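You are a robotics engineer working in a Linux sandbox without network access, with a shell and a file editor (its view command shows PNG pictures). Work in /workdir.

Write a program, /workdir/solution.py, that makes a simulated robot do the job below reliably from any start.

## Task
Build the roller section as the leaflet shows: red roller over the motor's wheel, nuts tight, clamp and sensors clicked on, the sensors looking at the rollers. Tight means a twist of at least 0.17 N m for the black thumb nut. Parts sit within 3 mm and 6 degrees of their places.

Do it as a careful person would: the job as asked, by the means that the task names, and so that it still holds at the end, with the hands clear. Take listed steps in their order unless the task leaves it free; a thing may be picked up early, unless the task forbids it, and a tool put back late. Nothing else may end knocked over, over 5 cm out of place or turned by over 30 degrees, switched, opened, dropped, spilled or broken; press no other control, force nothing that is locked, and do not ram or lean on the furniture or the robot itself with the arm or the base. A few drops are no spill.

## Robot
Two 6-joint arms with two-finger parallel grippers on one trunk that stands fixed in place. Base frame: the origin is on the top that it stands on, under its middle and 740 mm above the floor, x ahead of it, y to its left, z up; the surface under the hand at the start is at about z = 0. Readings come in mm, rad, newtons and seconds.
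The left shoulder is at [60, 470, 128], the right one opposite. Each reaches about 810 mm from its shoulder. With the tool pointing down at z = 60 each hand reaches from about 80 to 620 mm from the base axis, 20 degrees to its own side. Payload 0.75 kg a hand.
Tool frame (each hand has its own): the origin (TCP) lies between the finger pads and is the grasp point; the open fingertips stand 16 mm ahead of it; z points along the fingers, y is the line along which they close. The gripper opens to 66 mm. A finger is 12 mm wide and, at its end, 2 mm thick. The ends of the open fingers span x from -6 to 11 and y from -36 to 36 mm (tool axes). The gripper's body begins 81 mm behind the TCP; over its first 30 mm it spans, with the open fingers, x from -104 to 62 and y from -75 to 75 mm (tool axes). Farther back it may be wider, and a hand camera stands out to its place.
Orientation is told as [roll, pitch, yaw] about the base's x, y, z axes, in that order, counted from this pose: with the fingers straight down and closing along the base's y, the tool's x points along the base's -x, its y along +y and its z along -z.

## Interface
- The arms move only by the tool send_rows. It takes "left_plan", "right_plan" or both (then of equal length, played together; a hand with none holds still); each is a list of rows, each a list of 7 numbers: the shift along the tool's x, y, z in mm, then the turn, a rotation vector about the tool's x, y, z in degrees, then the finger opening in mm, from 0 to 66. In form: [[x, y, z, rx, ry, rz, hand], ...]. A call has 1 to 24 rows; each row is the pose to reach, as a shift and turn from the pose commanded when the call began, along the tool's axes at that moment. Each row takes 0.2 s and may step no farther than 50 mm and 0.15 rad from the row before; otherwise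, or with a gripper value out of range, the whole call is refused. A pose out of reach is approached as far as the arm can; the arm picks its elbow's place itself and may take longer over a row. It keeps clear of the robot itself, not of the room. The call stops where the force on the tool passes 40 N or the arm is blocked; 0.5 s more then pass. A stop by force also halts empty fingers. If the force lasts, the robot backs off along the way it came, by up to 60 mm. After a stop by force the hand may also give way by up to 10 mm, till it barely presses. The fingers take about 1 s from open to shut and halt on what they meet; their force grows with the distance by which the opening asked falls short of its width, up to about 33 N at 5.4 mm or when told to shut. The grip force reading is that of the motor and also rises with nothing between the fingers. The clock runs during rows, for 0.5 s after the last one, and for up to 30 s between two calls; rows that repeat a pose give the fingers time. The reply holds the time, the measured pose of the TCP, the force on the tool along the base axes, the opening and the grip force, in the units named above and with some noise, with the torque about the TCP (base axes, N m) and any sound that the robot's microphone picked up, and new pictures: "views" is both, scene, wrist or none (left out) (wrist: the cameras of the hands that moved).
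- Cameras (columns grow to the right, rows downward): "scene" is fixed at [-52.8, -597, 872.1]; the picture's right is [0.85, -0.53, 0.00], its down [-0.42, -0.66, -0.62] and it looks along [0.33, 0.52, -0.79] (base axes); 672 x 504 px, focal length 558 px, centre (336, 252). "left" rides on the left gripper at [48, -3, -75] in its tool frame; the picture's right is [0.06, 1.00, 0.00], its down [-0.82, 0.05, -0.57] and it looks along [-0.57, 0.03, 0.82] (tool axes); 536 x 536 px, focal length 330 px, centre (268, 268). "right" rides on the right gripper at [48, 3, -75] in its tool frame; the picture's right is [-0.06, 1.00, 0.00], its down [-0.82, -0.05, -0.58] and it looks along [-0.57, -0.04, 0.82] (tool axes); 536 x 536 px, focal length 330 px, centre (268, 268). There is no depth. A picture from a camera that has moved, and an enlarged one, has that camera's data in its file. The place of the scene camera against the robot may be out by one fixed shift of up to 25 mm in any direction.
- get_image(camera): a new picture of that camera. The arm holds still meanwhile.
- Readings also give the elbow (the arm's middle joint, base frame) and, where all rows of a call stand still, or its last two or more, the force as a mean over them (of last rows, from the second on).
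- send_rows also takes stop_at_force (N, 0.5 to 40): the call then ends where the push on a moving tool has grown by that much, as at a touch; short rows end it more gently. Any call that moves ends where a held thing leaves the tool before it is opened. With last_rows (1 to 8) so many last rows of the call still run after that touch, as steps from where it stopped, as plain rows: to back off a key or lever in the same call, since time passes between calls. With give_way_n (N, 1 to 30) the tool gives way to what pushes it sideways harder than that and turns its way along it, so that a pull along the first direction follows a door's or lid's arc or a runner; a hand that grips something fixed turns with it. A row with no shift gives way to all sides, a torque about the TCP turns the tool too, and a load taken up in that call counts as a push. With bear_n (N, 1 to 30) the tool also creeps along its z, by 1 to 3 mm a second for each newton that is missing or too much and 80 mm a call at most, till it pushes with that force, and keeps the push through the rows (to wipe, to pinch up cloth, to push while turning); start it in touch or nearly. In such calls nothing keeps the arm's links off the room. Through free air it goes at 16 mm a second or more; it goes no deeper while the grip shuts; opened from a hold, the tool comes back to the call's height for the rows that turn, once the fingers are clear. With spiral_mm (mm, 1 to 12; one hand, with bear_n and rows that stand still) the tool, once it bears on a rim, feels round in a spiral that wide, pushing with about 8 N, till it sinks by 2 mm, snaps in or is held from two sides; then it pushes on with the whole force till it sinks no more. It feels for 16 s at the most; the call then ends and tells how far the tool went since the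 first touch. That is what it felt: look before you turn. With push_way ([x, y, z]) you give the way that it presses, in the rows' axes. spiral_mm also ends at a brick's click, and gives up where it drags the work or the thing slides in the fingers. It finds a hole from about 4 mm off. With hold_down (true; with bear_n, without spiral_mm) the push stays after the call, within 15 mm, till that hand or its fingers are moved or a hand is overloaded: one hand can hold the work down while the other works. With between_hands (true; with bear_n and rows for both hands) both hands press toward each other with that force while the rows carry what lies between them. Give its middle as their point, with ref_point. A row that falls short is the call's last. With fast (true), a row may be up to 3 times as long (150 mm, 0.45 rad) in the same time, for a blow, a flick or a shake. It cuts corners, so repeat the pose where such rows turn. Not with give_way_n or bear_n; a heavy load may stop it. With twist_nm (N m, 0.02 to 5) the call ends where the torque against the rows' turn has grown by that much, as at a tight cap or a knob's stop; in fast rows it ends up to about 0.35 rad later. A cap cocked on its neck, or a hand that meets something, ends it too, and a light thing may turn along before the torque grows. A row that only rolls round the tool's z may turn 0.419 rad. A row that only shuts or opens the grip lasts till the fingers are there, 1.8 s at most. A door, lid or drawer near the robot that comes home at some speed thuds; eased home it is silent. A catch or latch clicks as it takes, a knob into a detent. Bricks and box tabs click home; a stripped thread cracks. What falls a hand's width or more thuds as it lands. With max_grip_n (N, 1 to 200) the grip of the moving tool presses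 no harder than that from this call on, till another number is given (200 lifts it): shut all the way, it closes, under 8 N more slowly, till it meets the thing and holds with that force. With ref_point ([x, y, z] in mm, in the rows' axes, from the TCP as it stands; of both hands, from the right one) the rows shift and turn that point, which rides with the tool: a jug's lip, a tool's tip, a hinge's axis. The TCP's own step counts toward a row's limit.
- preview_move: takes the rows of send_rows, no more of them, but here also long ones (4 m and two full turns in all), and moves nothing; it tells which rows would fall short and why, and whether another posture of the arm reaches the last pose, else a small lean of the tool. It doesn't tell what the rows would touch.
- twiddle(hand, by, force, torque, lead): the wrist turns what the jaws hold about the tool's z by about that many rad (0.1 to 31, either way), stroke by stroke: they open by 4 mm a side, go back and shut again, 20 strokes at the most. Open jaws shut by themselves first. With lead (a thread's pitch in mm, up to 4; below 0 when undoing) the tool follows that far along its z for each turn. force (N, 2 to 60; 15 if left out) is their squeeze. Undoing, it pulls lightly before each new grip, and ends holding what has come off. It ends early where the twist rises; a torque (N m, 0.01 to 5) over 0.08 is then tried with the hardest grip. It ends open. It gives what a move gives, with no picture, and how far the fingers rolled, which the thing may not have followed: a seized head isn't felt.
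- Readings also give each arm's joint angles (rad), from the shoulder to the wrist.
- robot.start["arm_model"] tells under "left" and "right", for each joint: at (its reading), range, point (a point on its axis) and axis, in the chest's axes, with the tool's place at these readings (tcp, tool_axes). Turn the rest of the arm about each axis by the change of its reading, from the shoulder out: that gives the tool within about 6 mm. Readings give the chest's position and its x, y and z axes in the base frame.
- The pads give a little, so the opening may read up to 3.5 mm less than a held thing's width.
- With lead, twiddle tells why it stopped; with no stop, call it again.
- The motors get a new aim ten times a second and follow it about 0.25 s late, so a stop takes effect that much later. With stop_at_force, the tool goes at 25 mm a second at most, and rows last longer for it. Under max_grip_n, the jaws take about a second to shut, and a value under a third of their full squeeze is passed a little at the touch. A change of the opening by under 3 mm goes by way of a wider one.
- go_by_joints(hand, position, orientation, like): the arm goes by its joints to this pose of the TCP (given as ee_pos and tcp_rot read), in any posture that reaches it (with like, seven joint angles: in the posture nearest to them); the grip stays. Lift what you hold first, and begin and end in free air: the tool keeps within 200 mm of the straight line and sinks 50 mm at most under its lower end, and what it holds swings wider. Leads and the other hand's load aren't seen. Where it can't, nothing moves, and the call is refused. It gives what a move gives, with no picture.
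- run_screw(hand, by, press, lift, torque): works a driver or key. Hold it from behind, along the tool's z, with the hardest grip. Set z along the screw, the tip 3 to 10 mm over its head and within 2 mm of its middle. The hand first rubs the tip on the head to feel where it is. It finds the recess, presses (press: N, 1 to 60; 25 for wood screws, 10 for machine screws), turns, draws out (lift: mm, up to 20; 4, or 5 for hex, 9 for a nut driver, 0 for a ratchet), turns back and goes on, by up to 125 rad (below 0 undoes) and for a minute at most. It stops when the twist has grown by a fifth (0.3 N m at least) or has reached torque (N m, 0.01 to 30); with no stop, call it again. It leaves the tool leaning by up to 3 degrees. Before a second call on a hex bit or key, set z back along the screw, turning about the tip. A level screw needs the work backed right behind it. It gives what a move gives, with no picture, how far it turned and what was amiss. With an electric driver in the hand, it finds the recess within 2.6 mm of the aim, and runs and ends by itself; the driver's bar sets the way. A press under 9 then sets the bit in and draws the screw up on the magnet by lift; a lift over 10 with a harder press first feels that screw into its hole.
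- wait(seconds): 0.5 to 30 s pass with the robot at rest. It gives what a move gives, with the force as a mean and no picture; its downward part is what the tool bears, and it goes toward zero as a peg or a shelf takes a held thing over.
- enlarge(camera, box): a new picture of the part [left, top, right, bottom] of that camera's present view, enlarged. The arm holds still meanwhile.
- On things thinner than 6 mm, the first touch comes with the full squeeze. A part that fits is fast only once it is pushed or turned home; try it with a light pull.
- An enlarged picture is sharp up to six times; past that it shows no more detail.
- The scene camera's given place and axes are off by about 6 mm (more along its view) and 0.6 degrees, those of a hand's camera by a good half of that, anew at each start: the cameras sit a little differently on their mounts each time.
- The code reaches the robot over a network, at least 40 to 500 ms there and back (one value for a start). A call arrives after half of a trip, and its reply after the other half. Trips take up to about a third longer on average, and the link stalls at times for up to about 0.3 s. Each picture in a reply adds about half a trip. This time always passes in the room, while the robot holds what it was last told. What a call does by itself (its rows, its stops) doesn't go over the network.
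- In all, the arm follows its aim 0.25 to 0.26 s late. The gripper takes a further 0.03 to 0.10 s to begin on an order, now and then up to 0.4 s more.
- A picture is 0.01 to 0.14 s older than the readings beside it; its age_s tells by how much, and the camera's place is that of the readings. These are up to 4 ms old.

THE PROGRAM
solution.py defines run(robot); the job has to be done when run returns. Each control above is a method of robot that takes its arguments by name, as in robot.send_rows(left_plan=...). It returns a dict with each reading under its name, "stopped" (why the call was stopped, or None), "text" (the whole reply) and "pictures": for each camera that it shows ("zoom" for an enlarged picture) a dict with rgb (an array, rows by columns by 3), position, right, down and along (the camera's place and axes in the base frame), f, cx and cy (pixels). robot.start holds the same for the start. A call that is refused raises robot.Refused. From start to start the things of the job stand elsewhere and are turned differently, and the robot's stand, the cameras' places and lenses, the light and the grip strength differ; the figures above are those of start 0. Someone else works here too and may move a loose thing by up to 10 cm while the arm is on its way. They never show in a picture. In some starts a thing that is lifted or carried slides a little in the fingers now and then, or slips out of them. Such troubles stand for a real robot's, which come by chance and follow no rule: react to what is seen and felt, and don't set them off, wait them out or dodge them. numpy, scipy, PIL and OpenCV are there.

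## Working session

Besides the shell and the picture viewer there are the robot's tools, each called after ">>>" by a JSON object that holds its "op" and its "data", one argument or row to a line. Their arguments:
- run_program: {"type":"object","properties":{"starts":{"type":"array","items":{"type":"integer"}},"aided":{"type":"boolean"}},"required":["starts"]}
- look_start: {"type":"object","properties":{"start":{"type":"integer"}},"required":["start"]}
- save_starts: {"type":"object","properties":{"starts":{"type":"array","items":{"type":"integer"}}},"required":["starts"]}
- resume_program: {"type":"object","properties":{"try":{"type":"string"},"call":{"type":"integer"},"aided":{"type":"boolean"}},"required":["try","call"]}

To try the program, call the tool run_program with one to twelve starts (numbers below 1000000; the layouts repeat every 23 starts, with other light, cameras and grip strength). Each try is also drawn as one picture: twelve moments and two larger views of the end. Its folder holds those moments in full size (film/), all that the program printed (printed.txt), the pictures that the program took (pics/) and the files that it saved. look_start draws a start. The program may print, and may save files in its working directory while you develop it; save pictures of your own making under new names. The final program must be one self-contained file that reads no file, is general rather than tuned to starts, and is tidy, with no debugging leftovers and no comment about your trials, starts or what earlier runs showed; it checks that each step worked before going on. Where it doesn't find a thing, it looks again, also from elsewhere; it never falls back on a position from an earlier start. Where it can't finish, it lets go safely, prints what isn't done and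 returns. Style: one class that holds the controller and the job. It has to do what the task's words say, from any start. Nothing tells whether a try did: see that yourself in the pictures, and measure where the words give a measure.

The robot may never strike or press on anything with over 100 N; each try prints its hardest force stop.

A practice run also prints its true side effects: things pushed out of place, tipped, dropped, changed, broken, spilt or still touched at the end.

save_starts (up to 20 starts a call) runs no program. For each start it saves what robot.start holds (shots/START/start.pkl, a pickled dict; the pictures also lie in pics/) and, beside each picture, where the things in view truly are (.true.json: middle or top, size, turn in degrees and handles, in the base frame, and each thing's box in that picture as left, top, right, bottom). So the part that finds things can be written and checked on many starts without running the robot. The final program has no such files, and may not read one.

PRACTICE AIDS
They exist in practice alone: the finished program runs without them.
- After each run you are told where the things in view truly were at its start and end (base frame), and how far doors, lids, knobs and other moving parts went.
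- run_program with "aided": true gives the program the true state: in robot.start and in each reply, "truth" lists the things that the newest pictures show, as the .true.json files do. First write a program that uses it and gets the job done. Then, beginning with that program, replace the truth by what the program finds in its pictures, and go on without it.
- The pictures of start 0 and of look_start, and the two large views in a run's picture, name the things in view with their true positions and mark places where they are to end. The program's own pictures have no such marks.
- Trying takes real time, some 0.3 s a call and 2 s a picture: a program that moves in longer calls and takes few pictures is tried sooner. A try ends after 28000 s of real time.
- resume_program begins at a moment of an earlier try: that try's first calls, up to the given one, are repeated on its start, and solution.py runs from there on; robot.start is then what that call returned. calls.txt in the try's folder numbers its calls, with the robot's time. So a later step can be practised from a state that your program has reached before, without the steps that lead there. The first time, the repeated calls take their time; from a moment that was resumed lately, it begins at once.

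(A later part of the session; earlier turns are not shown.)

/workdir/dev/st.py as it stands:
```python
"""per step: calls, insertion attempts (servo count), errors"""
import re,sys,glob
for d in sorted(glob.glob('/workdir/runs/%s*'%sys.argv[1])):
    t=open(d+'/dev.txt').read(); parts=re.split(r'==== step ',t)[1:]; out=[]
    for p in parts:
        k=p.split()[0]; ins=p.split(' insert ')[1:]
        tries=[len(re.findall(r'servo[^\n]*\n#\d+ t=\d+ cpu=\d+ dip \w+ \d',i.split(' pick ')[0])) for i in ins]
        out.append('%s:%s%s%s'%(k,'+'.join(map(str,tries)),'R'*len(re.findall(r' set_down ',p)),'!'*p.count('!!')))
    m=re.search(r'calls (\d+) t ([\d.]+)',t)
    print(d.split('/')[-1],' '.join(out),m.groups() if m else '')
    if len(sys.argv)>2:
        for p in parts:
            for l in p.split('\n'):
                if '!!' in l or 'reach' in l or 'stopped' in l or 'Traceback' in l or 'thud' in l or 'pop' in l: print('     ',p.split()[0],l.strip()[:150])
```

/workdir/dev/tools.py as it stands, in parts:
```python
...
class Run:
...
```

```bash
cd /workdir/dev; python st.py 021 | cut -c1-260; for s in 55 63 65 66 67 68 56; do echo == $s; grep -nE '!!|reach|thud|pop|blocked|force' /workdir/runs/021_start$s/dev.txt | cut -c1-330 | head -24; done
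```

```text
021_start54 0:1R 1:1R 2:1 3:1 4:1 5:1 6:2R 7:1R 8:1 9:1 10:2 11:1 12:1 13:2 14:1 15:1 16:1 17:1 18:1 19:1R ('1476', '2707.2')
021_start55 0:1R 1:1R!!!! 2:2 3:0+1R!! 4:1 5:1 6:1R 7:1R 8:1 9:1 10:1 11:1 12:2 13:1 14:1 15:10 16:1 17:1 18:1 19:1R ('1659', '2909.2')
021_start56 0:1R 1:1 2:1 3:0+0+2RR!!!! 4:1 5:1 6:1R 7:1R 8:1 9:1 10:1 11:1 12:1 13:1 14:1 15:3 16:1 17:1 18:1 19:1R ('1434', '2561.6')
021_start58 0:1R 1:1 2:9 3:1 4:1 5:1 6:1R 7:1R 8:1 9:1 10:1 11:1 12:1 13:1 14:1 15:1 16:1 17:1 18:1 19:1R ('1483', '2702.2')
021_start59 0:1R 1:1 2:1 3:2 4:1 5:1 6:1R 7:1R 8:1 9:1 10:1 11:1 12:1 13:1 14:1 15:3 16:1 17:1 18:1 19:1R ('1374', '2602.8')
021_start61 0:1R 1:1 2:1 3:1 4:1 5:1 6:1R 7:1R 8:1 9:1 10:1 11:1 12:1 13:2 14:1 15:1 16:1 17:1 18:1 19:1R ('1329', '2291.0')
021_start63 0:1R 1:1R!!!!!! 2:1 3:1 4:1 5:1!! 6:1R!! 7:1R 8:1 9:1 10:1 11:1 12:!!!!!!!!!!!!!! 13:1 14:1 15:1 16:1 17:1 18:1 19:1R ('1451', '2455.3')
021_start64 0:1R 1:1+1! 2:1 3:1 4:0+1+0+0+0+0+0RRRRRRR!!!!!!!!!!!!! 5:0+0+0+0+0+0+0RRRRRRR!!!!!!!!!!!!!! 6:0+0+0+0+0+0+0RRRRRRRR!!!!!!!!!!!!!! 7:0+0+0+0+0+0+0RRRRRRR!!!!!!!!!!!!!! 8:0+0+0+0+0+0+0RRRRRRR!!!!!!!!!!!!!! 9:0+0+0+0+0+0+0RRRRRRR!!!!!!!!!!!!!! 10:0+0
021_start65 0:1R!!!! 1:1 2:1 3:1 4:1 5:1 6:1R 7:1R 8:1 9:1 10:1 11:1 12:1 13:1 14:1 15:1 16:1 17:1 18:1 19:1R ('1395', '2346.6')
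021_start66 0:6R 1:1 2:1 3:0+1R!! 4:1 5:1 6:1R 7:1R 8:1 9:1 10:1 11:1!! 12:1 13:1 14:1 15:1 16:0+1R!! 17:1 18:1 19:1R ('1629', '3023.7')
021_start67 0:2R 1:3+1+1+8+7+1+1!!!!!! 2:1 3:0+1!! 4:1 5:1 6:1R 7:1R 8:1 9:1 10:1 11:0+1R!! 12:1 13:1 14:1 15:1 16:1 17:1 18:1 19:1R ('1733', '3513.4')
021_start68 0:1R 1:2 2:2 3:3 4:1 5:1 6:1R 7:1R 8:2 9:1 10:1 11:1 12:!!!!!!!!!!!!!! 13:1 14:2 15:3 16:1 17:1 18:1 19:1R ('1552', '3365.3')
== 55
181:   #159 send_rows: None right hand out of reach, approached as far as the arm can: row 3 (row 3: the arm would meet the robot's body; short by 3.0 mm and 0.0 rad)
182:  !! fetch: the right arm didn't get there: out of reach
183:  !!! mount RuntimeError the right arm didn't get there: out of reach
195:   #170 send_rows: None right hand out of reach, approached as far as the arm can: row 1 (row 1: the arm would meet the robot's body; short by 4.0 mm and 0.017 rad)
196:  !! fetch: the right arm didn't get there: out of reach
197:  !!! mount RuntimeError the right arm didn't get there: out of reach
332:  !! insert: the pink frame has slid too far in the fingers
333:  !!! mount RuntimeError the pink frame has slid too far in the fingers
== 63
147:   #104 send_rows: stopped in row 20 (right hand): the arm was blocked (arm near the robot's body); the commanded pose is now the measured one stopped in row 20 (right hand): the arm was blocked (arm near the robot's body); the commanded pose is now the measured one
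148:  !! fetch: the right arm didn't get there: stopped in row 20 (right hand): the arm was blocked (arm near the robot's body); the commanded pose is now the measured one
149:  !!! mount RuntimeError the right arm didn't get there: stopped in row 20 (right hand): the arm was blocked (arm near the robot's body); the commanded pose is now the measured one
161:   #110 send_rows: None right hand out of reach, approached as far as the arm can: row 2 (row 2: the arm would meet the robot's body; short by 10.0 mm and 0.0 rad)
162:  !! fetch: the right arm didn't get there: out of reach
163:  !!! mount RuntimeError the right arm didn't get there: out of reach
170:   #114 send_rows: None right hand out of reach, approached as far as the arm can: row 7 (row 7: the arm would meet the robot's body; short by 8.0 mm and 0.0 rad)
171:  !! fetch: the right arm didn't get there: out of reach
172:  !!! mount RuntimeError the right arm didn't get there: out of reach
394:   #408 send_rows: None right hand out of reach, approached as far as the arm can: row 1 (row 1: the arm can't take that pose from this posture; short by 0.0 mm and 0.052 rad)
412:  !! fetch: the right arm doesn't settle
413:  !!! mount RuntimeError the right arm doesn't settle
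495:   #611 send_rows: None right hand out of reach, approached as far as the arm can: row 1 (row 1: the arm can't take that pose from this posture; short by 0.0 mm and 0.052 rad)
512:  !! fetch: the right arm doesn't settle
513:  !!! mount RuntimeError the right arm doesn't settle
924:   #1191 send_rows: None left hand out of reach, approached as far as the arm can: row 20 (row 20: the arm would meet the robot's body; short by 10.0 mm and 0.0 rad)
925:  !! fetch: the left arm didn't get there: out of reach
926:  !!! mount RuntimeError the left arm didn't get there: out of reach
933:   #1194 send_rows: None left hand out of reach, approached as far as the arm can: row 3 (row 3: the arm would meet the robot's body; short by 9.0 mm and 0.035 rad)
934:  !! fetch: the left arm didn't get there: out of reach
935:  !!! mount RuntimeError the left arm didn't get there: out of reach
940:  !! fetch: the steel roller is out of reach
941:  !!! mount RuntimeError the steel roller is out of reach
946:  !! fetch: the steel roller is out of reach
== 65
116:   #83 send_rows: None right hand out of reach, approached as far as the arm can: row 5 (row 5: the arm would meet the robot's body; short by 8.0 mm and 0.0 rad)
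117:  !! fetch: the right arm didn't get there: out of reach
118:  !!! mount RuntimeError the right arm didn't get there: out of reach
130:   #90 send_rows: None right hand out of reach, approached as far as the arm can: row 4 (row 4: the arm would meet the robot's body; short by 10.0 mm and 0.0 rad)
131:  !! fetch: the right arm didn't get there: out of reach
132:  !!! mount RuntimeError the right arm didn't get there: out of reach
== 66
342:  !! insert: the pink frame has slid too far in the fingers
343:  !!! mount RuntimeError the pink frame has slid too far in the fingers
999:  !! fetch: the steel roller can't be picked up
1000:  !!! mount RuntimeError the steel roller can't be picked up
1248:   #1453 send_rows: stopped in row 8 (right hand): the force on the tool passed its limit at 40 N (the readings are from after the stop); the commanded pose is now the measured one stopped in row 8 (right hand): the force on the tool passed its limit at 40 N (the readings are from after the stop); the commanded pose is now 
1249:  !! insert: the right arm didn't get there: stopped in row 8 (right hand): the force on the tool passed its limit at 40 N (the readings are from after the stop); the commanded pose is now the measured one
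1250:  !!! mount RuntimeError the right arm didn't get there: stopped in row 8 (right hand): the force on the tool passed its limit at 40 N (the readings are from after the stop); the commanded pose is now the measured one
== 67
223:   #181 send_rows: None heard: pop
225:  !!! mount RuntimeError the clamp has come loose
262:   #213 send_rows: None heard: pop
264:  !!! mount RuntimeError the clamp has come loose
280:   #227 send_rows: None heard: pop
303:   #240 send_rows: None heard: pop
305:  !!! mount RuntimeError the clamp has come loose
321:   #256 send_rows: None heard: pop
430:   #321 send_rows: None heard: pop
432:  !!! mount RuntimeError the clamp has come loose
448:   #336 send_rows: None heard: pop
560:   #435 send_rows: None heard: pop
562:  !!! mount RuntimeError the clamp has come loose
575:   #448 send_rows: None heard: pop
602:   #466 send_rows: None heard: pop
604:  !!! mount RuntimeError the clamp has come loose
620:   #479 send_rows: None heard: pop
703:  !! insert: the left arm didn't get there: stopped in row 8 (left hand): the held thing left the tool; the commanded pose is now the measured one
704:  !!! mount RuntimeError the left arm didn't get there: stopped in row 8 (left hand): the held thing left the tool; the commanded pose is now the measured one
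1303:  !! insert: the steel roller has slid too far in the fingers
1304:  !!! mount RuntimeError the steel roller has slid too far in the fingers
== 68
945:   #1228 send_rows: None left hand out of reach, approached as far as the arm can: row 1 (row 1: the arm would meet the robot's body; short by 11.0 mm and 0.0 rad)
946:  !! fetch: the left arm didn't get there: out of reach
947:  !!! mount RuntimeError the left arm didn't get there: out of reach
953:   #1232 send_rows: None left hand out of reach, approached as far as the arm can: row 14 (row 14: the arm would meet the robot's body; short by 10.0 mm and 0.0 rad)
954:  !! fetch: the left arm didn't get there: out of reach
955:  !!! mount RuntimeError the left arm didn't get there: out of reach
962:   #1236 send_rows: None left hand out of reach, approached as far as the arm can: row 14 (row 14: the arm would meet the robot's body; short by 13.0 mm and 0.0 rad)
963:  !! fetch: the left arm didn't get there: out of reach
964:  !!! mount RuntimeError the left arm didn't get there: out of reach
971:   #1239 send_rows: None left hand out of reach, approached as far as the arm can: row 5 (row 5: the arm would meet the robot's body; short by 11.0 mm and 0.017 rad)
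972:  !! fetch: the left arm didn't get there: out of reach
973:  !!! mount RuntimeError the left arm didn't get there: out of reach
980:   #1243 send_rows: None left hand out of reach, approached as far as the arm can: row 15 (row 15: the arm would meet the robot's body; short by 9.0 mm and 0.0 rad)
981:  !! fetch: the left arm didn't get there: out of reach
982:  !!! mount RuntimeError the left arm didn't get there: out of reach
989:   #1246 send_rows: None left hand out of reach, approached as far as the arm can: row 7 (row 7: the arm would meet the robot's body; short by 12.0 mm and 0.0 rad)
990:  !! fetch: the left arm didn't get there: out of reach
991:  !!! mount RuntimeError the left arm didn't get there: out of reach
998:   #1250 send_rows: None left hand out of reach, approached as far as the arm can: row 13 (row 13: the arm would meet the robot's body; short by 4.0 mm and 0.0 rad)
999:  !! fetch: the left arm didn't get there: out of reach
1000:  !!! mount RuntimeError the left arm didn't get there: out of reach
1001:FAILED 12 the left arm didn't get there: out of reach
== 56
266:  !! insert: the pink frame has slid too far in the fingers
267:  !!! mount RuntimeError the pink frame has slid too far in the fingers
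290:  !! insert: the pink frame has slid too far in the fingers
291:  !!! mount RuntimeError the pink frame has slid too far in the fingers
```

```bash
cd /workdir/runs/021_start64; grep -n '====' dev.txt | head -12; awk 'NR>=150 && NR<=400' dev.txt | cut -c1-200 | grep -vE 'pic .* (steel|red|nut|sensor|stop|rail) ' | head -210
```

```text
102:==== step 0 motor call 65
162:==== step 1 clamp call 113
204:==== again 1 clamp call 146
243:==== step 2 green frame call 172
285:==== step 3 pink frame call 222
327:==== step 4 nut call 259
351:==== again 4 nut call 277
388:==== again 4 nut call 315
410:==== again 4 nut call 337
432:==== again 4 nut call 357
454:==== again 4 nut call 378
477:==== again 4 nut call 395
   held in plate [-76.35 -0.73 0.71 | -0.58 0.31 0.21] F [-4.4, 6.8, -1.5] w 23.1
#105 t=252 cpu=40 push_home left   
#106 t=254 cpu=40 press left 6
   pic [109] l plate sup 0.92 n 406 move [0.10 -0.16 0.08 | -0.02 0.02 -0.06] sd [0.09 0.05 0.09 | 0.09 0.04 0.03] 
   pic [109] l motor sup 0.73 n 176 move [0.07 -0.04 -0.05 | -0.02 -0.20 0.05] sd [0.09 0.11 0.12 | 0.22 0.17 0.08] 
   pic [109] l motor sup 0.72 n 173 move [0.05 -0.21 -0.03 | -0.32 -0.10 0.14] sd [0.11 0.21 0.16 | 0.46 0.19 0.12] wide
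   held in plate [-75.03 0.28 0.27 | -0.47 -0.09 0.33] F [-0.3, 1.3, 5.9] w 23.1
#109 t=258 cpu=40 release left
#111 t=262 cpu=40 inspect left motor
   pic [113] l plate sup 0.92 n 776 move [0.36 0.21 0.23 | 0.04 -0.04 0.04] sd [0.12 0.05 0.14 | 0.09 0.05 0.03] 
   pic [113] l motor sup 0.80 n 96 move [0.74 0.28 -0.26 | -0.31 -0.16 -0.02] sd [0.15 0.20 0.26 | 0.40 0.29 0.15] 
   pic [113] l motor sup 0.81 n 97 move [0.97 0.28 -0.53 | -0.45 -0.53 0.05] sd [0.19 0.27 0.32 | 0.56 0.36 0.17] wide
==== step 1 clamp call 113
#113 t=264 cpu=41 fetch clamp 
#113 t=264 cpu=41 pick right clamp cost 3.58 [276.25 -393.30 35.59 | 11.18 -13.30 79.55] w 44 at [ 276.51 -391.8     0.  ] aside 0 
   pic [116] r clamp sup 0.98 n 87 move [-0.77 -0.88 0.73 | -0.22 0.33 0.25] sd [0.18 0.07 0.31 | 0.17 0.18 0.22] 
   pic [116] r clamp sup 0.98 n 87 move [0.01 -0.02 0.11 | -0.04 0.09 0.02] sd [0.13 0.06 0.22 | 0.13 0.14 0.16] 
   pic [118] r clamp sup 0.98 n 108 move [-0.07 0.11 0.04 | 0.02 0.08 -0.07] sd [0.14 0.05 0.18 | 0.12 0.13 0.14] 
   pic [120] r clamp sup 0.98 n 118 move [-0.21 -0.41 -0.08 | 0.02 0.00 -0.01] sd [0.13 0.05 0.13 | 0.11 0.12 0.13] 
   #121 servo 1 calls from [-0.83 0.72 -1.18 | -0.07 0.11 0.01] to [-0.24 0.51 -0.33 | 0.02 -0.18 0.07]
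   #122 fingers 0 -> 43.7 33.2
   pic [123] r clamp sup 0.98 n 101 move [-0.03 0.14 0.06 | 0.28 -0.12 -0.19] sd [0.13 0.06 0.12 | 0.18 0.18 0.24] 
   picked True
#123 t=285 cpu=43 insert right  
   pic [126] r plate sup 0.93 n 411 move [-0.03 0.79 -0.42 | 0.06 -0.10 -0.01] sd [0.11 0.07 0.15 | 0.10 0.08 0.07] 
   pic [126] r clamp sup 0.98 n 84 move [0.15 0.01 0.02 | -0.16 0.17 0.39] sd [0.15 0.07 0.15 | 0.23 0.23 0.26] 
   pic [126] r clamp sup 0.98 n 86 move [0.29 -0.05 0.27 | -0.19 0.47 0.25] sd [0.17 0.08 0.20 | 0.24 0.26 0.28] wide
   held in plate [-44.09 0.42 37.51 | -0.07 0.85 0.25] F [5.2, 10.5, 2.9] w 43.7
   pic [128] r plate sup 0.96 n 388 move [0.02 0.24 -0.18 | 0.01 -0.05 -0.00] sd [0.09 0.05 0.11 | 0.08 0.06 0.05] 
   pic [128] r clamp sup 0.94 n 93 move [-0.01 0.02 -0.02 | 0.10 -0.07 0.01] sd [0.11 0.05 0.12 | 0.17 0.17 0.20] 
   pic [128] r clamp sup 0.93 n 91 move [-0.05 0.03 -0.27 | -0.05 -0.73 0.32] sd [0.17 0.07 0.19 | 0.25 0.26 0.29] wide
   held in plate [-43.27 0.55 15.38 | 0.27 0.10 0.09] F [-4.5, -9.2, -1.2] w 43.7
   #136 servo 8 calls from [-0.37 0.99 -7.88 | -0.10 0.27 -0.09] to [-0.13 -0.19 -3.34 | -0.03 0.19 0.08]
#136 t=308 cpu=44 dip right 7.842296010036355
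   pic [138] r plate sup 0.95 n 359 move [-0.31 -0.04 0.25 | -0.01 -0.00 0.04] sd [0.10 0.05 0.09 | 0.08 0.06 0.05] 
   pic [138] r clamp sup 0.89 n 83 move [-0.00 0.00 0.03 | 0.05 0.13 -0.06] sd [0.15 0.06 0.14 | 0.16 0.21 0.19] 
   pic [138] r clamp sup 0.89 n 83 move [0.12 0.05 0.23 | 0.34 0.31 -0.40] sd [0.19 0.09 0.23 | 0.32 0.25 0.37] wide
   held in plate [-43.48 -0.18 1.45 | -0.11 -0.65 0.08] F [-3.3, -7.2, -1.0] w 43.7
#138 t=310 cpu=45 push_home right   
   #139 send_rows: None heard: snap
#139 t=313 cpu=45 press right 18
   pic [142] r plate sup 0.95 n 358 move [-0.04 0.14 0.16 | 0.02 -0.00 0.00] sd [0.10 0.05 0.09 | 0.08 0.06 0.05] 
   pic [142] r clamp sup 0.94 n 75 move [-0.61 -0.21 0.27 | -0.25 0.87 -0.07] sd [0.15 0.07 0.16 | 0.16 0.20 0.18] 
   pic [142] r clamp sup 0.94 n 77 move [-0.41 -0.42 0.72 | -0.58 1.41 -0.39] sd [0.21 0.11 0.27 | 0.36 0.24 0.38] wide
   held in plate [-43.92 0.26 0.10 | 0.67 0.20 0.10] F [-4.7, -11.1, 4.0] w 43.5
#142 t=317 cpu=45 release right
   #143 send_rows: None heard: pop
   #143 fingers 54.0 -> 54.5 0.1
  !!! mount RuntimeError the clamp has come loose
#144 t=322 cpu=45 recover
#144 t=322 cpu=45 start_afresh right 25
==== again 1 clamp call 146
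#146 t=325 cpu=45 fetch clamp 
#146 t=325 cpu=46 pick left clamp cost 1.31 [311.80 76.78 50.09 | 0.68 -0.38 -90.63] w 44 at [312.24  79.89  16.11] aside 0 
   pic [150] l clamp sup 0.88 n 61 move [0.38 -0.21 -0.27 | -0.50 0.29 0.16] sd [0.26 0.24 0.64 | 0.49 0.26 0.25] 
   pic [150] l clamp sup 0.88 n 61 move [-0.00 -0.00 0.01 | -0.00 -0.00 -0.00] sd [0.19 0.17 0.46 | 0.35 0.18 0.17] 
   pic [152] l clamp sup 0.91 n 84 move [-0.09 -0.12 0.07 | 0.05 0.07 0.10] sd [0.15 0.12 0.31 | 0.24 0.15 0.15] 
   pic [154] l clamp sup 0.88 n 87 move [0.09 -0.05 -0.00 | 0.02 -0.12 0.02] sd [0.14 0.09 0.23 | 0.18 0.14 0.13] 
   #155 servo 1 calls from [1.23 0.57 -1.04 | -0.02 -0.05 -0.10] to [0.36 0.51 -0.39 | -0.03 0.38 0.07]
   #156 fingers 0 -> 43.2 33.1
   pic [157] l clamp sup 0.83 n 71 move [-0.34 -0.07 0.01 | -0.15 -0.30 -0.09] sd [0.13 0.09 0.21 | 0.27 0.19 0.23] 
   picked True
#157 t=347 cpu=48 insert left  
   pic [159] l plate sup 0.94 n 629 move [0.54 0.45 0.19 | -0.02 -0.06 -0.01] sd [0.10 0.05 0.14 | 0.10 0.06 0.03] 
   pic [159] l clamp sup 0.94 n 71 move [0.07 -0.11 -0.10 | -0.35 0.14 0.05] sd [0.14 0.07 0.21 | 0.28 0.21 0.21] 
   pic [159] l clamp sup 0.93 n 69 move [0.11 -0.11 -0.24 | -0.25 0.21 0.17] sd [0.15 0.07 0.26 | 0.31 0.22 0.24] wide
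   held in plate [-45.90 -1.96 33.35 | -0.58 0.23 -0.02] F [-2.7, 4.7, -1.7] w 43.2
   pic [161] l plate sup 0.92 n 645 move [-0.05 -0.18 -0.10 | -0.03 0.06 -0.00] sd [0.10 0.04 0.11 | 0.08 0.05 0.03] 
   pic [161] l clamp sup 0.95 n 71 move [-0.00 0.02 -0.00 | 0.08 -0.07 -0.04] sd [0.10 0.06 0.17 | 0.22 0.15 0.16] 
   pic [161] l clamp sup 0.86 n 71 move [0.02 0.03 -0.67 | -0.22 0.69 -0.01] sd [0.17 0.10 0.31 | 0.35 0.24 0.25] wide
   held in plate [-43.73 0.25 11.86 | -0.08 -0.04 -0.05] F [-0.5, 0.3, -0.3] w 43.2
   #162 servo 1 calls from [-0.28 0.44 -4.37 | 0.04 -0.08 0.05] to [-0.44 0.64 -3.87 | 0.09 0.09 -0.05]
#162 t=355 cpu=48 dip left 8.36419952753249
   pic [164] l plate sup 0.93 n 639 move [-0.10 0.01 -0.14 | -0.00 0.03 -0.03] sd [0.10 0.04 0.10 | 0.08 0.05 0.03] 
   pic [164] l clamp sup 0.83 n 73 move [0.01 0.00 0.03 | 0.01 -0.16 -0.09] sd [0.13 0.07 0.20 | 0.21 0.20 0.15] 
   pic [164] l clamp sup 0.77 n 71 move [0.16 0.04 -0.83 | -0.41 0.61 -0.01] sd [0.17 0.12 0.32 | 0.36 0.23 0.25] wide
   held in plate [-44.49 -0.62 4.04 | -0.26 0.24 -0.05] F [-1.2, 3.7, -0.6] w 43.2
#164 t=358 cpu=49 push_home left   
   #165 send_rows: None heard: snap
#165 t=360 cpu=49 press left 18
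   pic [168] l plate sup 0.93 n 602 move [0.03 0.05 0.09 | -0.02 -0.01 0.05] sd [0.11 0.04 0.10 | 0.08 0.05 0.03] 
   pic [168] l clamp sup 0.82 n 72 move [-0.16 0.10 0.13 | 0.11 0.55 -0.09] sd [0.14 0.07 0.21 | 0.20 0.21 0.15] 
   pic [168] l clamp sup 0.89 n 61 move [-0.44 0.06 -1.78 | 0.12 3.19 -0.12] sd [0.21 0.12 0.31 | 0.37 0.35 0.31] wide
   held in plate [-43.98 -0.12 -2.09 | -0.55 2.70 -0.16] F [-2.5, 5.1, -1.8] w 43.2
#168 t=364 cpu=49 release left
   #169 fingers 54.0 -> 54.0 0.0
#170 t=368 cpu=49 inspect left clamp
   pic [172] l plate sup 0.94 n 721 move [0.18 -0.24 0.14 | -0.01 -0.01 -0.02] sd [0.11 0.05 0.15 | 0.08 0.06 0.03] 
   pic [172] l clamp sup 0.82 n 56 move [0.19 -0.01 -0.42 | 0.28 0.58 0.16] sd [0.20 0.17 0.46 | 0.36 0.26 0.23] 
   pic [172] l clamp sup 0.78 n 61 move [-0.10 0.04 -0.75 | 0.29 1.22 0.07] sd [0.32 0.20 0.66 | 0.42 0.43 0.27] wide
==== step 2 green frame call 172
#172 t=370 cpu=50 fetch green frame 
#172 t=370 cpu=50 pick right green frame cost 2.38 [483.55 -152.35 57.59 | 12.23 -12.75 86.99] w 8 at [ 483.61 -150.83    0.  ] aside 0 
   pic [175] r green frame sup 0.97 n 139 move [0.22 -0.45 0.22 | -0.01 0.09 -0.10] sd [0.38 0.06 0.44 | 0.12 0.15 0.05] 
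   pic [177] r green frame sup 0.98 n 160 move [0.07 -0.30 0.32 | -0.05 -0.10 -0.01] sd [0.33 0.05 0.32 | 0.09 0.12 0.04] 
   pic [179] r green frame sup 0.91 n 173 move [0.15 0.19 0.13 | 0.02 -0.07 0.07] sd [0.31 0.04 0.23 | 0.08 0.10 0.04] 
   #180 servo 1 calls from [-1.11 -0.62 -0.70 | -0.17 0.09 -0.02] to [0.38 0.04 -0.33 | 0.05 -0.30 -0.14]
   #181 fingers 0 -> 7.6 32.8
   pic [182] r green frame sup 0.91 n 131 move [-0.15 0.36 -0.03 | -0.09 -0.12 0.08] sd [0.34 0.04 0.22 | 0.10 0.12 0.06] 
   picked True
#182 t=390 cpu=51 insert right  
   pic [185] r plate sup 0.98 n 225 move [-0.25 0.24 0.09 | 0.05 0.04 0.03] sd [0.19 0.09 0.20 | 0.13 0.11 0.07] 
   pic [185] r green frame sup 0.76 n 138 move [-0.31 0.00 -0.27 | 0.01 0.32 -0.07] sd [0.36 0.07 0.25 | 0.10 0.15 0.04] 
   pic [185] r green frame sup 0.69 n 132 move [-7.50 0.08 -1.62 | 0.01 -0.13 -0.11] sd [0.49 0.07 0.34 | 0.10 0.15 0.05] wide
   held in plate [1.74 37.48 43.05 | 0.00 0.04 0.09] F [-8.3, -12.6, -5.6] w 7.6
   pic [187] r plate sup 0.98 n 206 move [0.10 -0.05 -0.03 | -0.00 -0.05 -0.03] sd [0.15 0.09 0.15 | 0.12 0.09 0.06] 
   pic [187] r green frame sup 0.94 n 137 move [-0.09 -0.06 -0.07 | -0.07 -0.01 0.01] sd [0.29 0.04 0.20 | 0.06 0.11 0.03] 
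   pic [187] r green frame sup 0.92 n 138 move [1.82 -0.12 0.81 | -0.12 -0.27 0.03] sd [0.56 0.05 0.40 | 0.10 0.21 0.06] wide
   held in plate [0.54 38.86 20.78 | -0.16 -0.34 0.11] F [-7.5, -13.5, -5.2] w 7.6
   #204 servo 17 calls from [-4.02 0.24 -3.79 | 0.34 -0.16 -0.11] to [-1.43 -0.19 -2.59 | -0.38 -0.87 0.02]
   pic [205] r plate sup 0.98 n 207 move [0.01 0.21 -0.22 | 0.04 -0.01 -0.01] sd [0.15 0.09 0.14 | 0.11 0.08 0.06] 
   pic [205] r green frame sup 0.95 n 134 move [0.16 -0.05 0.08 | -0.05 -0.06 0.02] sd [0.27 0.04 0.18 | 0.05 0.10 0.03] 
   pic [205] r green frame sup 0.96 n 136 move [2.53 -0.13 1.34 | -0.04 -0.52 0.02] sd [0.60 0.07 0.41 | 0.12 0.22 0.04] wide
   held in plate [-0.57 35.41 19.97 | -0.95 0.36 0.01] F [2.8, 4.5, -2.1] w 7.6
   #212 servo 7 calls from [-1.38 -0.19 -2.96 | -0.37 -0.94 -0.01] to [-1.32 -0.08 -3.06 | -0.49 -0.84 -0.03]
#212 t=434 cpu=53 dip right 7.576379116250386
   pic [214] r plate sup 0.99 n 215 move [0.03 0.01 0.06 | 0.00 -0.00 0.01] sd [0.15 0.09 0.14 | 0.11 0.08 0.07] 
   pic [214] r green frame sup 0.94 n 133 move [0.26 -0.16 0.07 | -0.16 -0.06 0.03] sd [0.30 0.06 0.20 | 0.07 0.12 0.04] 
   pic [214] r green frame sup 0.91 n 136 move [0.43 -0.19 0.21 | -0.18 -0.18 0.05] sd [0.57 0.07 0.38 | 0.11 0.19 0.04] wide
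   held in plate [0.34 34.96 13.77 | -1.34 -0.06 0.03] F [-1.3, -3.0, -3.4] w 7.6
#214 t=437 cpu=53 push_home right   
#215 t=439 cpu=53 press right 6
   pic [218] r plate sup 0.94 n 220 move [-0.03 0.12 -0.09 | 0.01 -0.03 -0.03] sd [0.16 0.10 0.13 | 0.12 0.08 0.07] 
   pic [218] r green frame sup 0.95 n 130 move [-0.47 -0.30 -0.11 | -0.37 0.22 0.06] sd [0.32 0.07 0.21 | 0.07 0.15 0.04] 
   pic [218] r green frame sup 0.91 n 126 move [-0.21 -0.47 -0.53 | -0.64 0.80 0.07] sd [0.45 0.08 0.36 | 0.09 0.17 0.04] wide
   held in plate [1.07 35.53 -0.13 | -0.18 -0.16 -0.09] F [-7.5, -10.8, -1.2] w 7.6
#218 t=444 cpu=54 release right
   #219 fingers 18.0 -> 17.7 0.1
#220 t=447 cpu=54 inspect right green frame
   pic [222] r plate sup 0.95 n 318 move [-0.04 -0.11 0.32 | -0.07 0.03 0.02] sd [0.17 0.08 0.19 | 0.09 0.07 0.05] 
   pic [222] r green frame sup 0.94 n 131 move [0.72 0.21 -0.55 | -0.36 0.08 -0.07] sd [0.32 0.07 0.38 | 0.09 0.13 0.05] 
   pic [222] r green frame sup 0.93 n 129 move [0.54 0.22 -0.84 | -0.36 0.21 -0.07] sd [0.64 0.07 0.75 | 0.09 0.31 0.05] wide
==== step 3 pink frame call 222
#222 t=450 cpu=54 fetch pink frame 
#222 t=450 cpu=54 pick left pink frame cost 0.47 [479.53 225.60 56.00 | -0.00 -0.00 -92.19] w 8 at [479.65 228.6    0.  ] aside 0 
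   pic [226] l pink frame sup 0.91 n 161 move [-0.68 -1.64 -0.10 | 0.15 -0.04 0.20] sd [0.42 0.05 0.50 | 0.13 0.17 0.05] 
   pic [228] l pink frame sup 0.90 n 174 move [0.05 -0.35 0.25 | -0.08 0.06 0.03] sd [0.36 0.05 0.38 | 0.09 0.14 0.04] 
   pic [230] l pink frame sup 0.88 n 209 move [-0.13 -0.09 0.06 | -0.01 0.03 -0.01] sd [0.28 0.04 0.28 | 0.06 0.11 0.03] 
   #232 servo 2 calls from [-0.76 0.58 -2.42 | -0.03 0.04 0.06] to [0.12 0.49 1.00 | -0.19 -0.41 0.15]
   #233 fingers 0 -> 7.0 33.1
   pic [234] l pink frame sup 0.89 n 166 move [-0.06 0.33 0.25 | 0.06 0.13 -0.00] sd [0.27 0.05 0.24 | 0.07 0.12 0.03] 
   picked True
#234 t=471 cpu=55 insert left  
   pic [237] l plate sup 0.93 n 71 move [0.43 0.31 0.24 | 0.04 -0.13 -0.07] sd [0.08 0.10 0.34 | 0.12 0.08 0.08] 
   pic [237] l pink frame sup 0.69 n 159 move [0.52 -0.16 -0.22 | -0.39 -0.19 -0.06] sd [0.32 0.05 0.29 | 0.07 0.17 0.04] 
   pic [237] l pink frame sup 0.77 n 162 move [2.56 -0.13 -1.86 | -0.40 -0.74 -0.04] sd [0.58 0.06 0.49 | 0.07 0.18 0.04] wide
   held in plate [-1.85 -42.86 42.10 | -0.64 0.17 0.05] F [-2.8, 5.7, -3.8] w 7.0
   pic [239] l plate sup 0.95 n 62 move [0.18 -0.14 0.07 | -0.02 0.06 0.01] sd [0.07 0.11 0.32 | 0.12 0.08 0.07] 
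   pic [239] l pink frame sup 0.78 n 160 move [0.05 -0.02 -0.04 | -0.03 0.03 -0.00] sd [0.25 0.04 0.24 | 0.05 0.12 0.03] 
   pic [239] l pink frame sup 0.74 n 161 move [0.18 -0.04 -0.14 | -0.08 0.08 0.00] sd [0.46 0.05 0.44 | 0.07 0.20 0.04] wide
   held in plate [0.97 -39.62 20.59 | -0.13 -0.03 -0.06] F [3.7, -8.0, 0.4] w 7.0
   #248 servo 9 calls from [4.51 0.89 -3.59 | 0.03 -0.13 0.06] to [0.06 0.66 -3.50 | 0.31 0.48 -0.01]
   pic [249] l plate sup 0.96 n 70 move [0.14 0.16 -0.02 | 0.02 -0.00 -0.01] sd [0.07 0.09 0.26 | 0.11 0.06 0.06] 
   pic [249] l pink frame sup 0.73 n 148 move [0.05 0.01 -0.05 | -0.01 -0.00 -0.00] sd [0.22 0.03 0.21 | 0.04 0.10 0.02] 
   pic [249] l pink frame sup 0.78 n 150 move [0.78 0.02 -0.65 | -0.05 -0.26 -0.02] sd [0.48 0.05 0.44 | 0.07 0.18 0.04] wide
   held in plate [0.87 -34.65 20.57 | 0.45 -0.31 0.01] F [0.0, -0.3, -1.4] w 7.0
   #249 servo 0 calls from [0.09 0.56 -3.58 | 0.32 0.45 -0.01] to [0.09 0.56 -3.58 | 0.32 0.45 -0.01]
#249 t=495 cpu=57 dip left 8.066208260314152
   pic [251] l plate sup 0.94 n 67 move [-0.03 -0.05 0.24 | -0.02 0.06 -0.02] sd [0.07 0.11 0.30 | 0.13 0.07 0.07] 
   pic [251] l pink frame sup 0.64 n 148 move [-0.03 -0.03 0.00 | -0.05 0.06 -0.01] sd [0.27 0.05 0.24 | 0.06 0.16 0.04] 
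   pic [251] l pink frame sup 0.63 n 147 move [0.07 -0.04 -0.06 | -0.07 0.04 -0.01] sd [0.54 0.06 0.50 | 0.07 0.24 0.04] wide
   held in plate [-0.73 -35.56 13.60 | 0.06 0.39 0.03] F [-2.2, 6.0, -3.6] w 7.0
#251 t=498 cpu=57 push_home left   
#252 t=501 cpu=57 press left 6
   pic [255] l plate sup 0.97 n 68 move [-0.07 0.15 0.09 | -0.03 0.03 0.02] sd [0.07 0.12 0.34 | 0.15 0.09 0.07] 
   pic [255] l pink frame sup 0.69 n 159 move [-0.15 -0.01 0.02 | -0.01 0.18 0.02] sd [0.28 0.05 0.26 | 0.06 0.16 0.04] 
   pic [255] l pink frame sup 0.66 n 159 move [-0.10 -0.01 0.00 | -0.03 0.16 0.02] sd [0.56 0.06 0.51 | 0.07 0.25 0.04] wide
   held in plate [-0.75 -35.91 -0.58 | -0.23 0.12 0.02] F [-0.5, 0.0, 0.0] w 7.0
#255 t=505 cpu=58 release left
   #256 fingers 18.0 -> 18.2 0.1
#257 t=509 cpu=58 inspect left pink frame
   pic [259] l plate sup 0.92 n 162 move [0.38 -0.15 -0.20 | -0.07 -0.11 0.07] sd [0.12 0.09 0.28 | 0.11 0.06 0.04] 
   pic [259] l pink frame sup 0.84 n 177 move [-0.53 -0.96 -0.63 | 0.02 -0.01 -0.05] sd [0.34 0.06 0.42 | 0.15 0.13 0.05] 
   pic [259] l pink frame sup 0.86 n 174 move [-0.40 -0.96 -0.91 | -0.03 -0.06 -0.05] sd [0.60 0.06 0.76 | 0.16 0.24 0.05] wide
==== step 4 nut call 259
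#259 t=512 cpu=58 fetch nut 
#259 t=512 cpu=59 pick right nut cost 0.82 [193.54 -265.06 24.00 | 0.00 0.00 61.17] w 24 at [ 193.3 -265.5   -0. ] aside 0 
   #266 servo 0 calls from [-0.50 -0.50 -0.86 | 0.00 -0.12 -0.96] to [-0.50 -0.50 -0.86 | 0.00 -0.12 -0.96]
   #267 fingers 0 -> 23.5 32.7
   picked True
#268 t=529 cpu=60 insert right  
   pic [270] r plate sup 0.89 n 253 move [0.21 -0.11 -0.11 | -0.06 0.00 -0.00] sd [0.07 0.09 0.19 | 0.09 0.08 0.04] 
   held in plate [158.44 36.93 47.03 | 0.43 2.38 -1.21] F [4.7, 3.7, 1.4] w 23.5
  !! insert: the nut has slid too far in the fingers
  !!! mount RuntimeError the nut has slid too far in the fingers
#270 t=535 cpu=61 recover
#270 t=535 cpu=61 start_afresh right 25
#272 t=538 cpu=61 set_down right 
#275 t=546 cpu=61 release right
==== again 4 nut call 277
#277 t=550 cpu=61 fetch nut 
#277 t=550 cpu=62 pick right nut cost 1.92 [194.23 -265.49 24.10 | 0.00 0.00 53.87] w 24 at [ 193.93 -265.89    0.1 ] aside 0 
   #284 servo 1 calls from [0.57 0.85 0.97 | 0.14 -0.00 -0.21] to [0.29 0.23 -0.04 | -0.21 0.22 0.07]
   #285 fingers 0 -> 23.4 33.3
   picked True
#286 t=563 cpu=62 insert right  
   pic [289] r plate sup 0.82 n 107 move [0.69 -0.21 -0.69 | 0.03 -0.20 -0.07] sd [0.11 0.25 0.39 | 0.13 0.13 0.09] 
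   held in plate [159.29 37.60 45.95 | 0.04 -1.41 0.00] F [-2.9, -4.5, -1.3] w 23.4
   pic [291] r plate sup 0.84 n 86 move [0.34 0.16 -0.18 | -0.02 -0.05 0.02] sd [0.11 0.23 0.37 | 0.13 0.12 0.08] 
   held in plate [159.36 35.66 23.66 | 0.10 -0.05 0.22] F [0.0, 0.7, 1.0] w 23.4
   #300 servo 9 calls from [-0.63 -0.65 -6.66 | 0.05 0.10 -0.22] to [-0.32 -0.40 -2.85 | 0.17 -0.14 -0.14]
#300 t=589 cpu=64 dip right 7.3467455808214766
#301 t=591 cpu=64 dip right 3.155778805804122
   pic [303] r plate sup 0.90 n 75 move [-0.18 -0.22 -0.12 | -0.02 -0.04 -0.06] sd [0.09 0.24 0.40 | 0.12 0.13 0.08] 
   held in plate [160.28 34.82 14.69 | -0.41 -0.83 0.14] F [-3.0, -3.4, -0.8] w 23.4
#303 t=593 cpu=64 press right 4
   #306 send_rows: None right hand out of reach, approached as far as the arm can: row 2 (row 2: joint 6 at its end (1 is at the shoulder); short by 2.0 mm and 0.14 rad)
  !!! mount RuntimeError the right arm didn't get there: out of reach
#306 t=598 cpu=64 recover
#306 t=598 cpu=64 start_afresh right 25
```

```bash
cd /workdir/runs/021_start64; awk 'NR>=384 && NR<=440' dev.txt | cut -c1-220; cd /workdir/dev; python - <<'E'
from tools import *
r=Run('021_start64')
for n,name,k,rep in r.log['calls']:
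    if 299<=n<=316: print(n,name,[np.round(v[-1],1).tolist() if isinstance(v,list) and isinstance(v[0],list) else v for v in k.values()],rep['right_ee_pos'],rep['right_joint angles'],rep['right_ft_force'],rep['right_width'])
print(r.log['chains']['right']['limits'],r.log['chains']['left']['limits'])
E
```

```text
#308 t=601 cpu=64 set_down right 
   pic [312] r nut sup 0.69 n 48 move [0.07 0.10 -0.17 | 0.28 -0.12 -0.23] sd [0.16 0.07 0.27 | 0.30 0.32 0.62] 
   pic [312] r nut sup 0.74 n 47 move [0.87 0.47 -0.53 | 2.33 -4.67 -0.91] sd [0.28 0.16 0.56 | 0.68 0.59 1.14] wide
#313 t=616 cpu=65 release right
==== again 4 nut call 315
#315 t=620 cpu=65 fetch nut 
#315 t=620 cpu=65 pick right nut cost 1.97 [195.67 -266.36 24.16 | 0.00 0.00 53.59] w 24 at [ 195.37 -266.77    0.16] aside 0 
   pic [317] r rail sup 0.86 n 120 move [-0.01 0.30 -0.23 | 0.16 0.13 0.02] sd [0.44 0.34 0.46 | 0.25 0.17 0.14] 
   pic [317] r nut sup 0.84 n 51 move [0.77 -0.07 0.08 | 0.03 -0.04 2.12] sd [0.21 0.07 0.54 | 0.24 0.24 1.33] 
   pic [317] r nut sup 0.84 n 51 move [-0.01 0.01 0.05 | 0.03 -0.03 0.10] sd [0.18 0.07 0.48 | 0.23 0.23 0.96] 
   pic [319] r nut sup 0.82 n 60 move [-0.06 0.14 0.01 | 0.05 -0.09 0.29] sd [0.21 0.06 0.43 | 0.22 0.23 0.79] 
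   pic [321] r nut sup 0.77 n 59 move [0.10 -0.05 0.08 | 0.03 -0.06 -0.16] sd [0.20 0.06 0.37 | 0.22 0.22 0.72] 
   #324 servo 3 calls from [-0.74 -0.54 -0.43 | 0.07 -0.07 -0.39] to [0.52 -0.49 0.18 | 0.26 -0.17 -0.10]
   #325 fingers 0 -> 23.1 33.1
   pic [326] r nut sup 0.72 n 47 move [-0.14 -0.07 0.06 | -0.01 -0.35 -0.20] sd [0.19 0.08 0.34 | 0.34 0.33 1.38] 
   picked True
#326 t=636 cpu=66 insert right  
   pic [329] r plate sup 0.01 n 105 move [0.12 -0.02 -0.07 | 0.00 -0.01 0.02] sd [0.47 0.45 0.58 | 0.16 0.17 0.17] 
  !! insert: the plate can't be made out
  !!! mount RuntimeError the plate can't be made out
#329 t=646 cpu=67 recover
#329 t=646 cpu=67 start_afresh right 25
#331 t=650 cpu=67 set_down right 
   pic [334] r nut sup 0.80 n 48 move [0.12 0.07 0.28 | 0.10 -1.32 0.34] sd [0.21 0.11 0.35 | 0.51 0.45 0.98] 
   pic [334] r nut sup 0.79 n 48 move [-0.07 0.08 0.78 | -0.01 -1.66 0.59] sd [0.31 0.12 0.54 | 0.58 0.53 1.17] wide
#335 t=662 cpu=68 release right
==== again 4 nut call 337
#337 t=665 cpu=68 fetch nut 
#337 t=665 cpu=68 pick right nut cost 4.61 [195.85 -266.76 24.23 | 0.00 0.00 55.46] w 24 at [ 195.56 -267.17    0.23] aside 0 
   pic [339] r rail sup 0.90 n 118 move [0.09 0.17 -0.08 | 0.15 0.05 -0.01] sd [0.44 0.34 0.46 | 0.24 0.18 0.15] 
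   pic [339] r nut sup 0.84 n 51 move [-0.04 -0.14 0.07 | -0.05 0.03 0.49] sd [0.21 0.07 0.54 | 0.24 0.24 1.31] 
   pic [339] r nut sup 0.84 n 51 move [0.00 -0.01 0.03 | -0.05 0.03 0.02] sd [0.18 0.06 0.48 | 0.23 0.23 0.94] 
   pic [341] r nut sup 0.78 n 61 move [-0.02 -0.30 -0.06 | -0.03 0.08 0.20] sd [0.21 0.06 0.43 | 0.22 0.23 0.75] 
   pic [343] r nut sup 0.79 n 60 move [-0.03 0.36 -0.02 | -0.04 0.10 -0.12] sd [0.20 0.06 0.37 | 0.21 0.22 0.69] 
   #345 servo 2 calls from [-0.55 0.54 -0.77 | -0.13 -0.12 -0.16] to [-0.23 0.39 1.23 | 0.10 -0.31 0.33]
   #346 fingers 0 -> 23.3 33.4
   pic [347] r nut sup 0.76 n 47 move [-0.29 0.05 -0.01 | -0.09 0.23 -0.26] sd [0.19 0.08 0.33 | 0.33 0.33 1.34] 
   picked True
#347 t=680 cpu=69 insert right  
   pic [350] r plate sup 0.02 n 253 move [-0.05 -0.06 0.02 | -0.00 0.01 0.01] sd [0.24 0.34 0.57 | 0.15 0.15 0.12] 
  !! insert: the plate can't be made out
  !!! mount RuntimeError the plate can't be made out
#350 t=686 cpu=70 recover
#350 t=686 cpu=70 start_afresh right 25
#352 t=690 cpu=70 set_down right 
   pic [354] r nut sup 0.83 n 47 move [0.02 -0.09 0.29 | -0.33 1.08 0.16] sd [0.21 0.11 0.34 | 0.51 0.44 1.06] 
   pic [354] r nut sup 0.82 n 47 move [0.33 -0.09 0.98 | -0.09 1.37 0.18] sd [0.32 0.12 0.54 | 0.57 0.52 1.30] wide
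#355 t=698 cpu=70 release right
==== again 4 nut call 357
#357 t=701 cpu=70 fetch nut 
#357 t=701 cpu=71 pick right nut cost 5.96 [194.02 -268.05 24.24 | 0.00 0.00 56.04] w 24 at [ 193.74 -268.47    0.24] aside 0 
   pic [359] r rail sup 0.94 n 110 move [-0.14 0.55 -0.16 | 0.13 0.07 0.04] sd [0.44 0.35 0.47 | 0.24 0.18 0.15] 
   pic [359] r nut sup 0.83 n 51 move [0.46 0.20 0.06 | 0.08 -0.01 0.39] sd [0.20 0.07 0.54 | 0.24 0.24 1.31] 
   pic [359] r nut sup 0.84 n 51 move [-0.01 0.02 0.04 | 0.07 -0.00 0.05] sd [0.18 0.06 0.49 | 0.23 0.23 0.94] 
   pic [361] r nut sup 0.80 n 61 move [-0.05 -0.13 0.03 | 0.07 -0.10 0.23] sd [0.21 0.06 0.42 | 0.22 0.22 0.75] 
   pic [363] r nut sup 0.80 n 59 move [0.06 -0.14 -0.07 | 0.01 -0.07 -0.17] sd [0.21 0.06 0.36 | 0.21 0.22 0.68] 
   #365 servo 2 calls from [0.88 1.04 0.75 | 0.22 -0.05 -0.19] to [-0.51 0.11 -0.21 | -0.26 0.24 -0.09]
299 send_rows [[-0.0, 0.2, 0.0, -0.1, 0.0, 0.1, 0.0]] [340.0, -121.4, 59.8] [0.894, 0.389, 0.0, 1.606, 0.0, 1.122, 2.421] [-0.4, 0.9, -0.3] 23.4
300 send_rows [[0.1, 0.0, -0.1, -0.0, 0.0, -0.0, 0.0]] [340.4, -120.7, 58.9] [0.894, 0.389, 0.0, 1.609, 0.002, 1.114, 2.417] [0.2, 1.3, -1.3] 23.4
301 send_rows [[-1.3, -1.3, 8.2, 0.7, -0.7, -0.1, 0.0]] [339.6, -121.3, 54.8] [0.894, 0.398, 0.0, 1.611, 0.002, 1.112, 2.416] [-2.2, -2.9, -1.4] 23.4
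302 send_rows [[-0.1, -0.4, 0.0, -0.0, 0.0, -0.1, 0.0]] [339.7, -121.0, 53.6] [0.894, 0.4, 0.0, 1.611, 0.003, 1.11, 2.416] [-3.7, -3.8, -0.8] 23.4
303 send_rows [[0.0, 0.0, 0.0, 0.0, 0.0, 0.0, 0.0], 'wrist'] [339.7, -120.9, 53.6] [0.894, 0.4, 0.0, 1.609, 0.003, 1.112, 2.416] [-3.0, -3.4, -0.8] 23.4
304 send_rows [[-2.6, -2.5, 6.2, 0.7, -0.7, 0.0, 0.0]] [339.6, -120.9, 53.4] [0.894, 0.401, 0.0, 1.609, 0.003, 1.11, 2.412] [4.1, 3.9, 4.1] 23.4
305 send_rows [[1.8, 1.4, -3.9, -0.4, 0.6, -0.2, 0.0]] [339.2, -120.9, 52.2] [0.895, 0.401, 0.0, 1.613, 0.005, 1.107, 2.412] [-0.9, -0.2, 1.2] 23.4
306 send_rows [[-0.0, -0.6, 1.2, 0.1, 0.0, 46.0, 0.0], True] [339.0, -120.8, 52.1] [0.894, 0.401, 0.0, 1.613, 0.007, 1.107, 3.054] [-1.1, -0.4, 2.2] 23.4
307 send_rows [[2.9, 0.3, -33.9, -0.0, 1.2, 0.1, 0.0]] [332.4, -120.8, 62.2] [0.901, 0.394, 0.0, 1.588, 0.017, 1.171, 3.063] [5.6, 10.8, -18.7] 23.4
308 go_by_joints ['right', [334.3026508448998, -118.36308452837282, 71.67305468666905], [-0.015469976728729407, 0.012249233990973218, -2.169349936839944], [0.9012899573909893, 0.3945572567125707, 0.0, 1.5877969401223275, 0.017552576629275098, 1.1709181561358406, 3.0627999504202412]] [332.3, -120.9, 62.1] [0.901, 0.394, 0.0, 1.588, 0.019, 1.171, 3.063] [1.7, 1.6, -7.0] 23.4
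309 send_rows [[-103.0, -18.8, -39.0, -0.1, -1.1, -94.5, 0.0]] [261.2, -196.8, 102.3] [0.934, 0.037, 0.0, 1.958, 0.007, 1.171, 1.45] [7.6, 9.2, 0.3] 23.4
310 send_rows [[24.7, -92.7, 61.5, 1.6, 1.4, -87.1, 0.0]] [192.0, -262.8, 49.9] [1.005, -0.143, 0.0, 2.374, -0.002, 0.951, 0.005] [0.8, 1.5, 5.0] 23.4
311 send_rows [[-2.6, -1.0, -4.1, 0.1, -0.8, 0.2, 0.0]] [193.4, -263.3, 49.8] [1.0, -0.143, 0.0, 2.374, -0.002, 0.948, 0.0] [-2.4, -3.2, 0.4] 23.4
312 send_rows [[0.0, 0.0, 0.0, 0.0, 0.0, 0.0, 0.0], 'wrist'] [193.4, -263.3, 49.8] [1.0, -0.143, 0.0, 2.374, -0.002, 0.948, -0.002] [-2.3, -2.6, 0.9] 23.4
313 send_rows [[-1.8, 0.9, 26.3, 2.1, 4.9, -0.9, 0.0]] [195.3, -261.8, 25.7] [1.023, -0.023, 0.0, 2.347, -0.044, 0.934, 0.038] [-2.3, -4.0, 12.2] 23.4
314 send_rows [[0.0, 0.0, 0.0, 0.0, 0.0, 0.0, 34.0]] [195.3, -261.8, 25.9] [1.023, -0.023, 0.0, 2.347, -0.044, 0.935, 0.038] [-0.4, -2.6, -1.1] 34.3
315 send_rows [[4.0, -3.1, -32.5, -0.1, -0.0, 0.2, 34.0]] [195.1, -263.0, 54.5] [1.021, -0.096, 0.0, 2.309, -0.042, 1.049, 0.031] [-0.2, -0.3, -0.6] 34.3
316 send_rows [[2.6, -0.5, -11.0, -1.6, -6.9, 1.5, 66.0]] [194.5, -264.1, 65.8] [0.998, -0.202, 0.0, 2.37, -0.01, 0.977, 0.017] [0.8, 3.4, -0.1] 65.7
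[[-3.05  3.05]
 [-1.82  1.22]
 [ 0.03  3.11]
 [-3.05  3.05]
 [-1.83  2.2 ]
 [-3.05  3.05]] [[-3.05  3.05]
 [-1.82  1.22]
 [ 0.03  3.11]
 [-3.05  3.05]
 [-1.83  2.2 ]
 [-3.05  3.05]]
```

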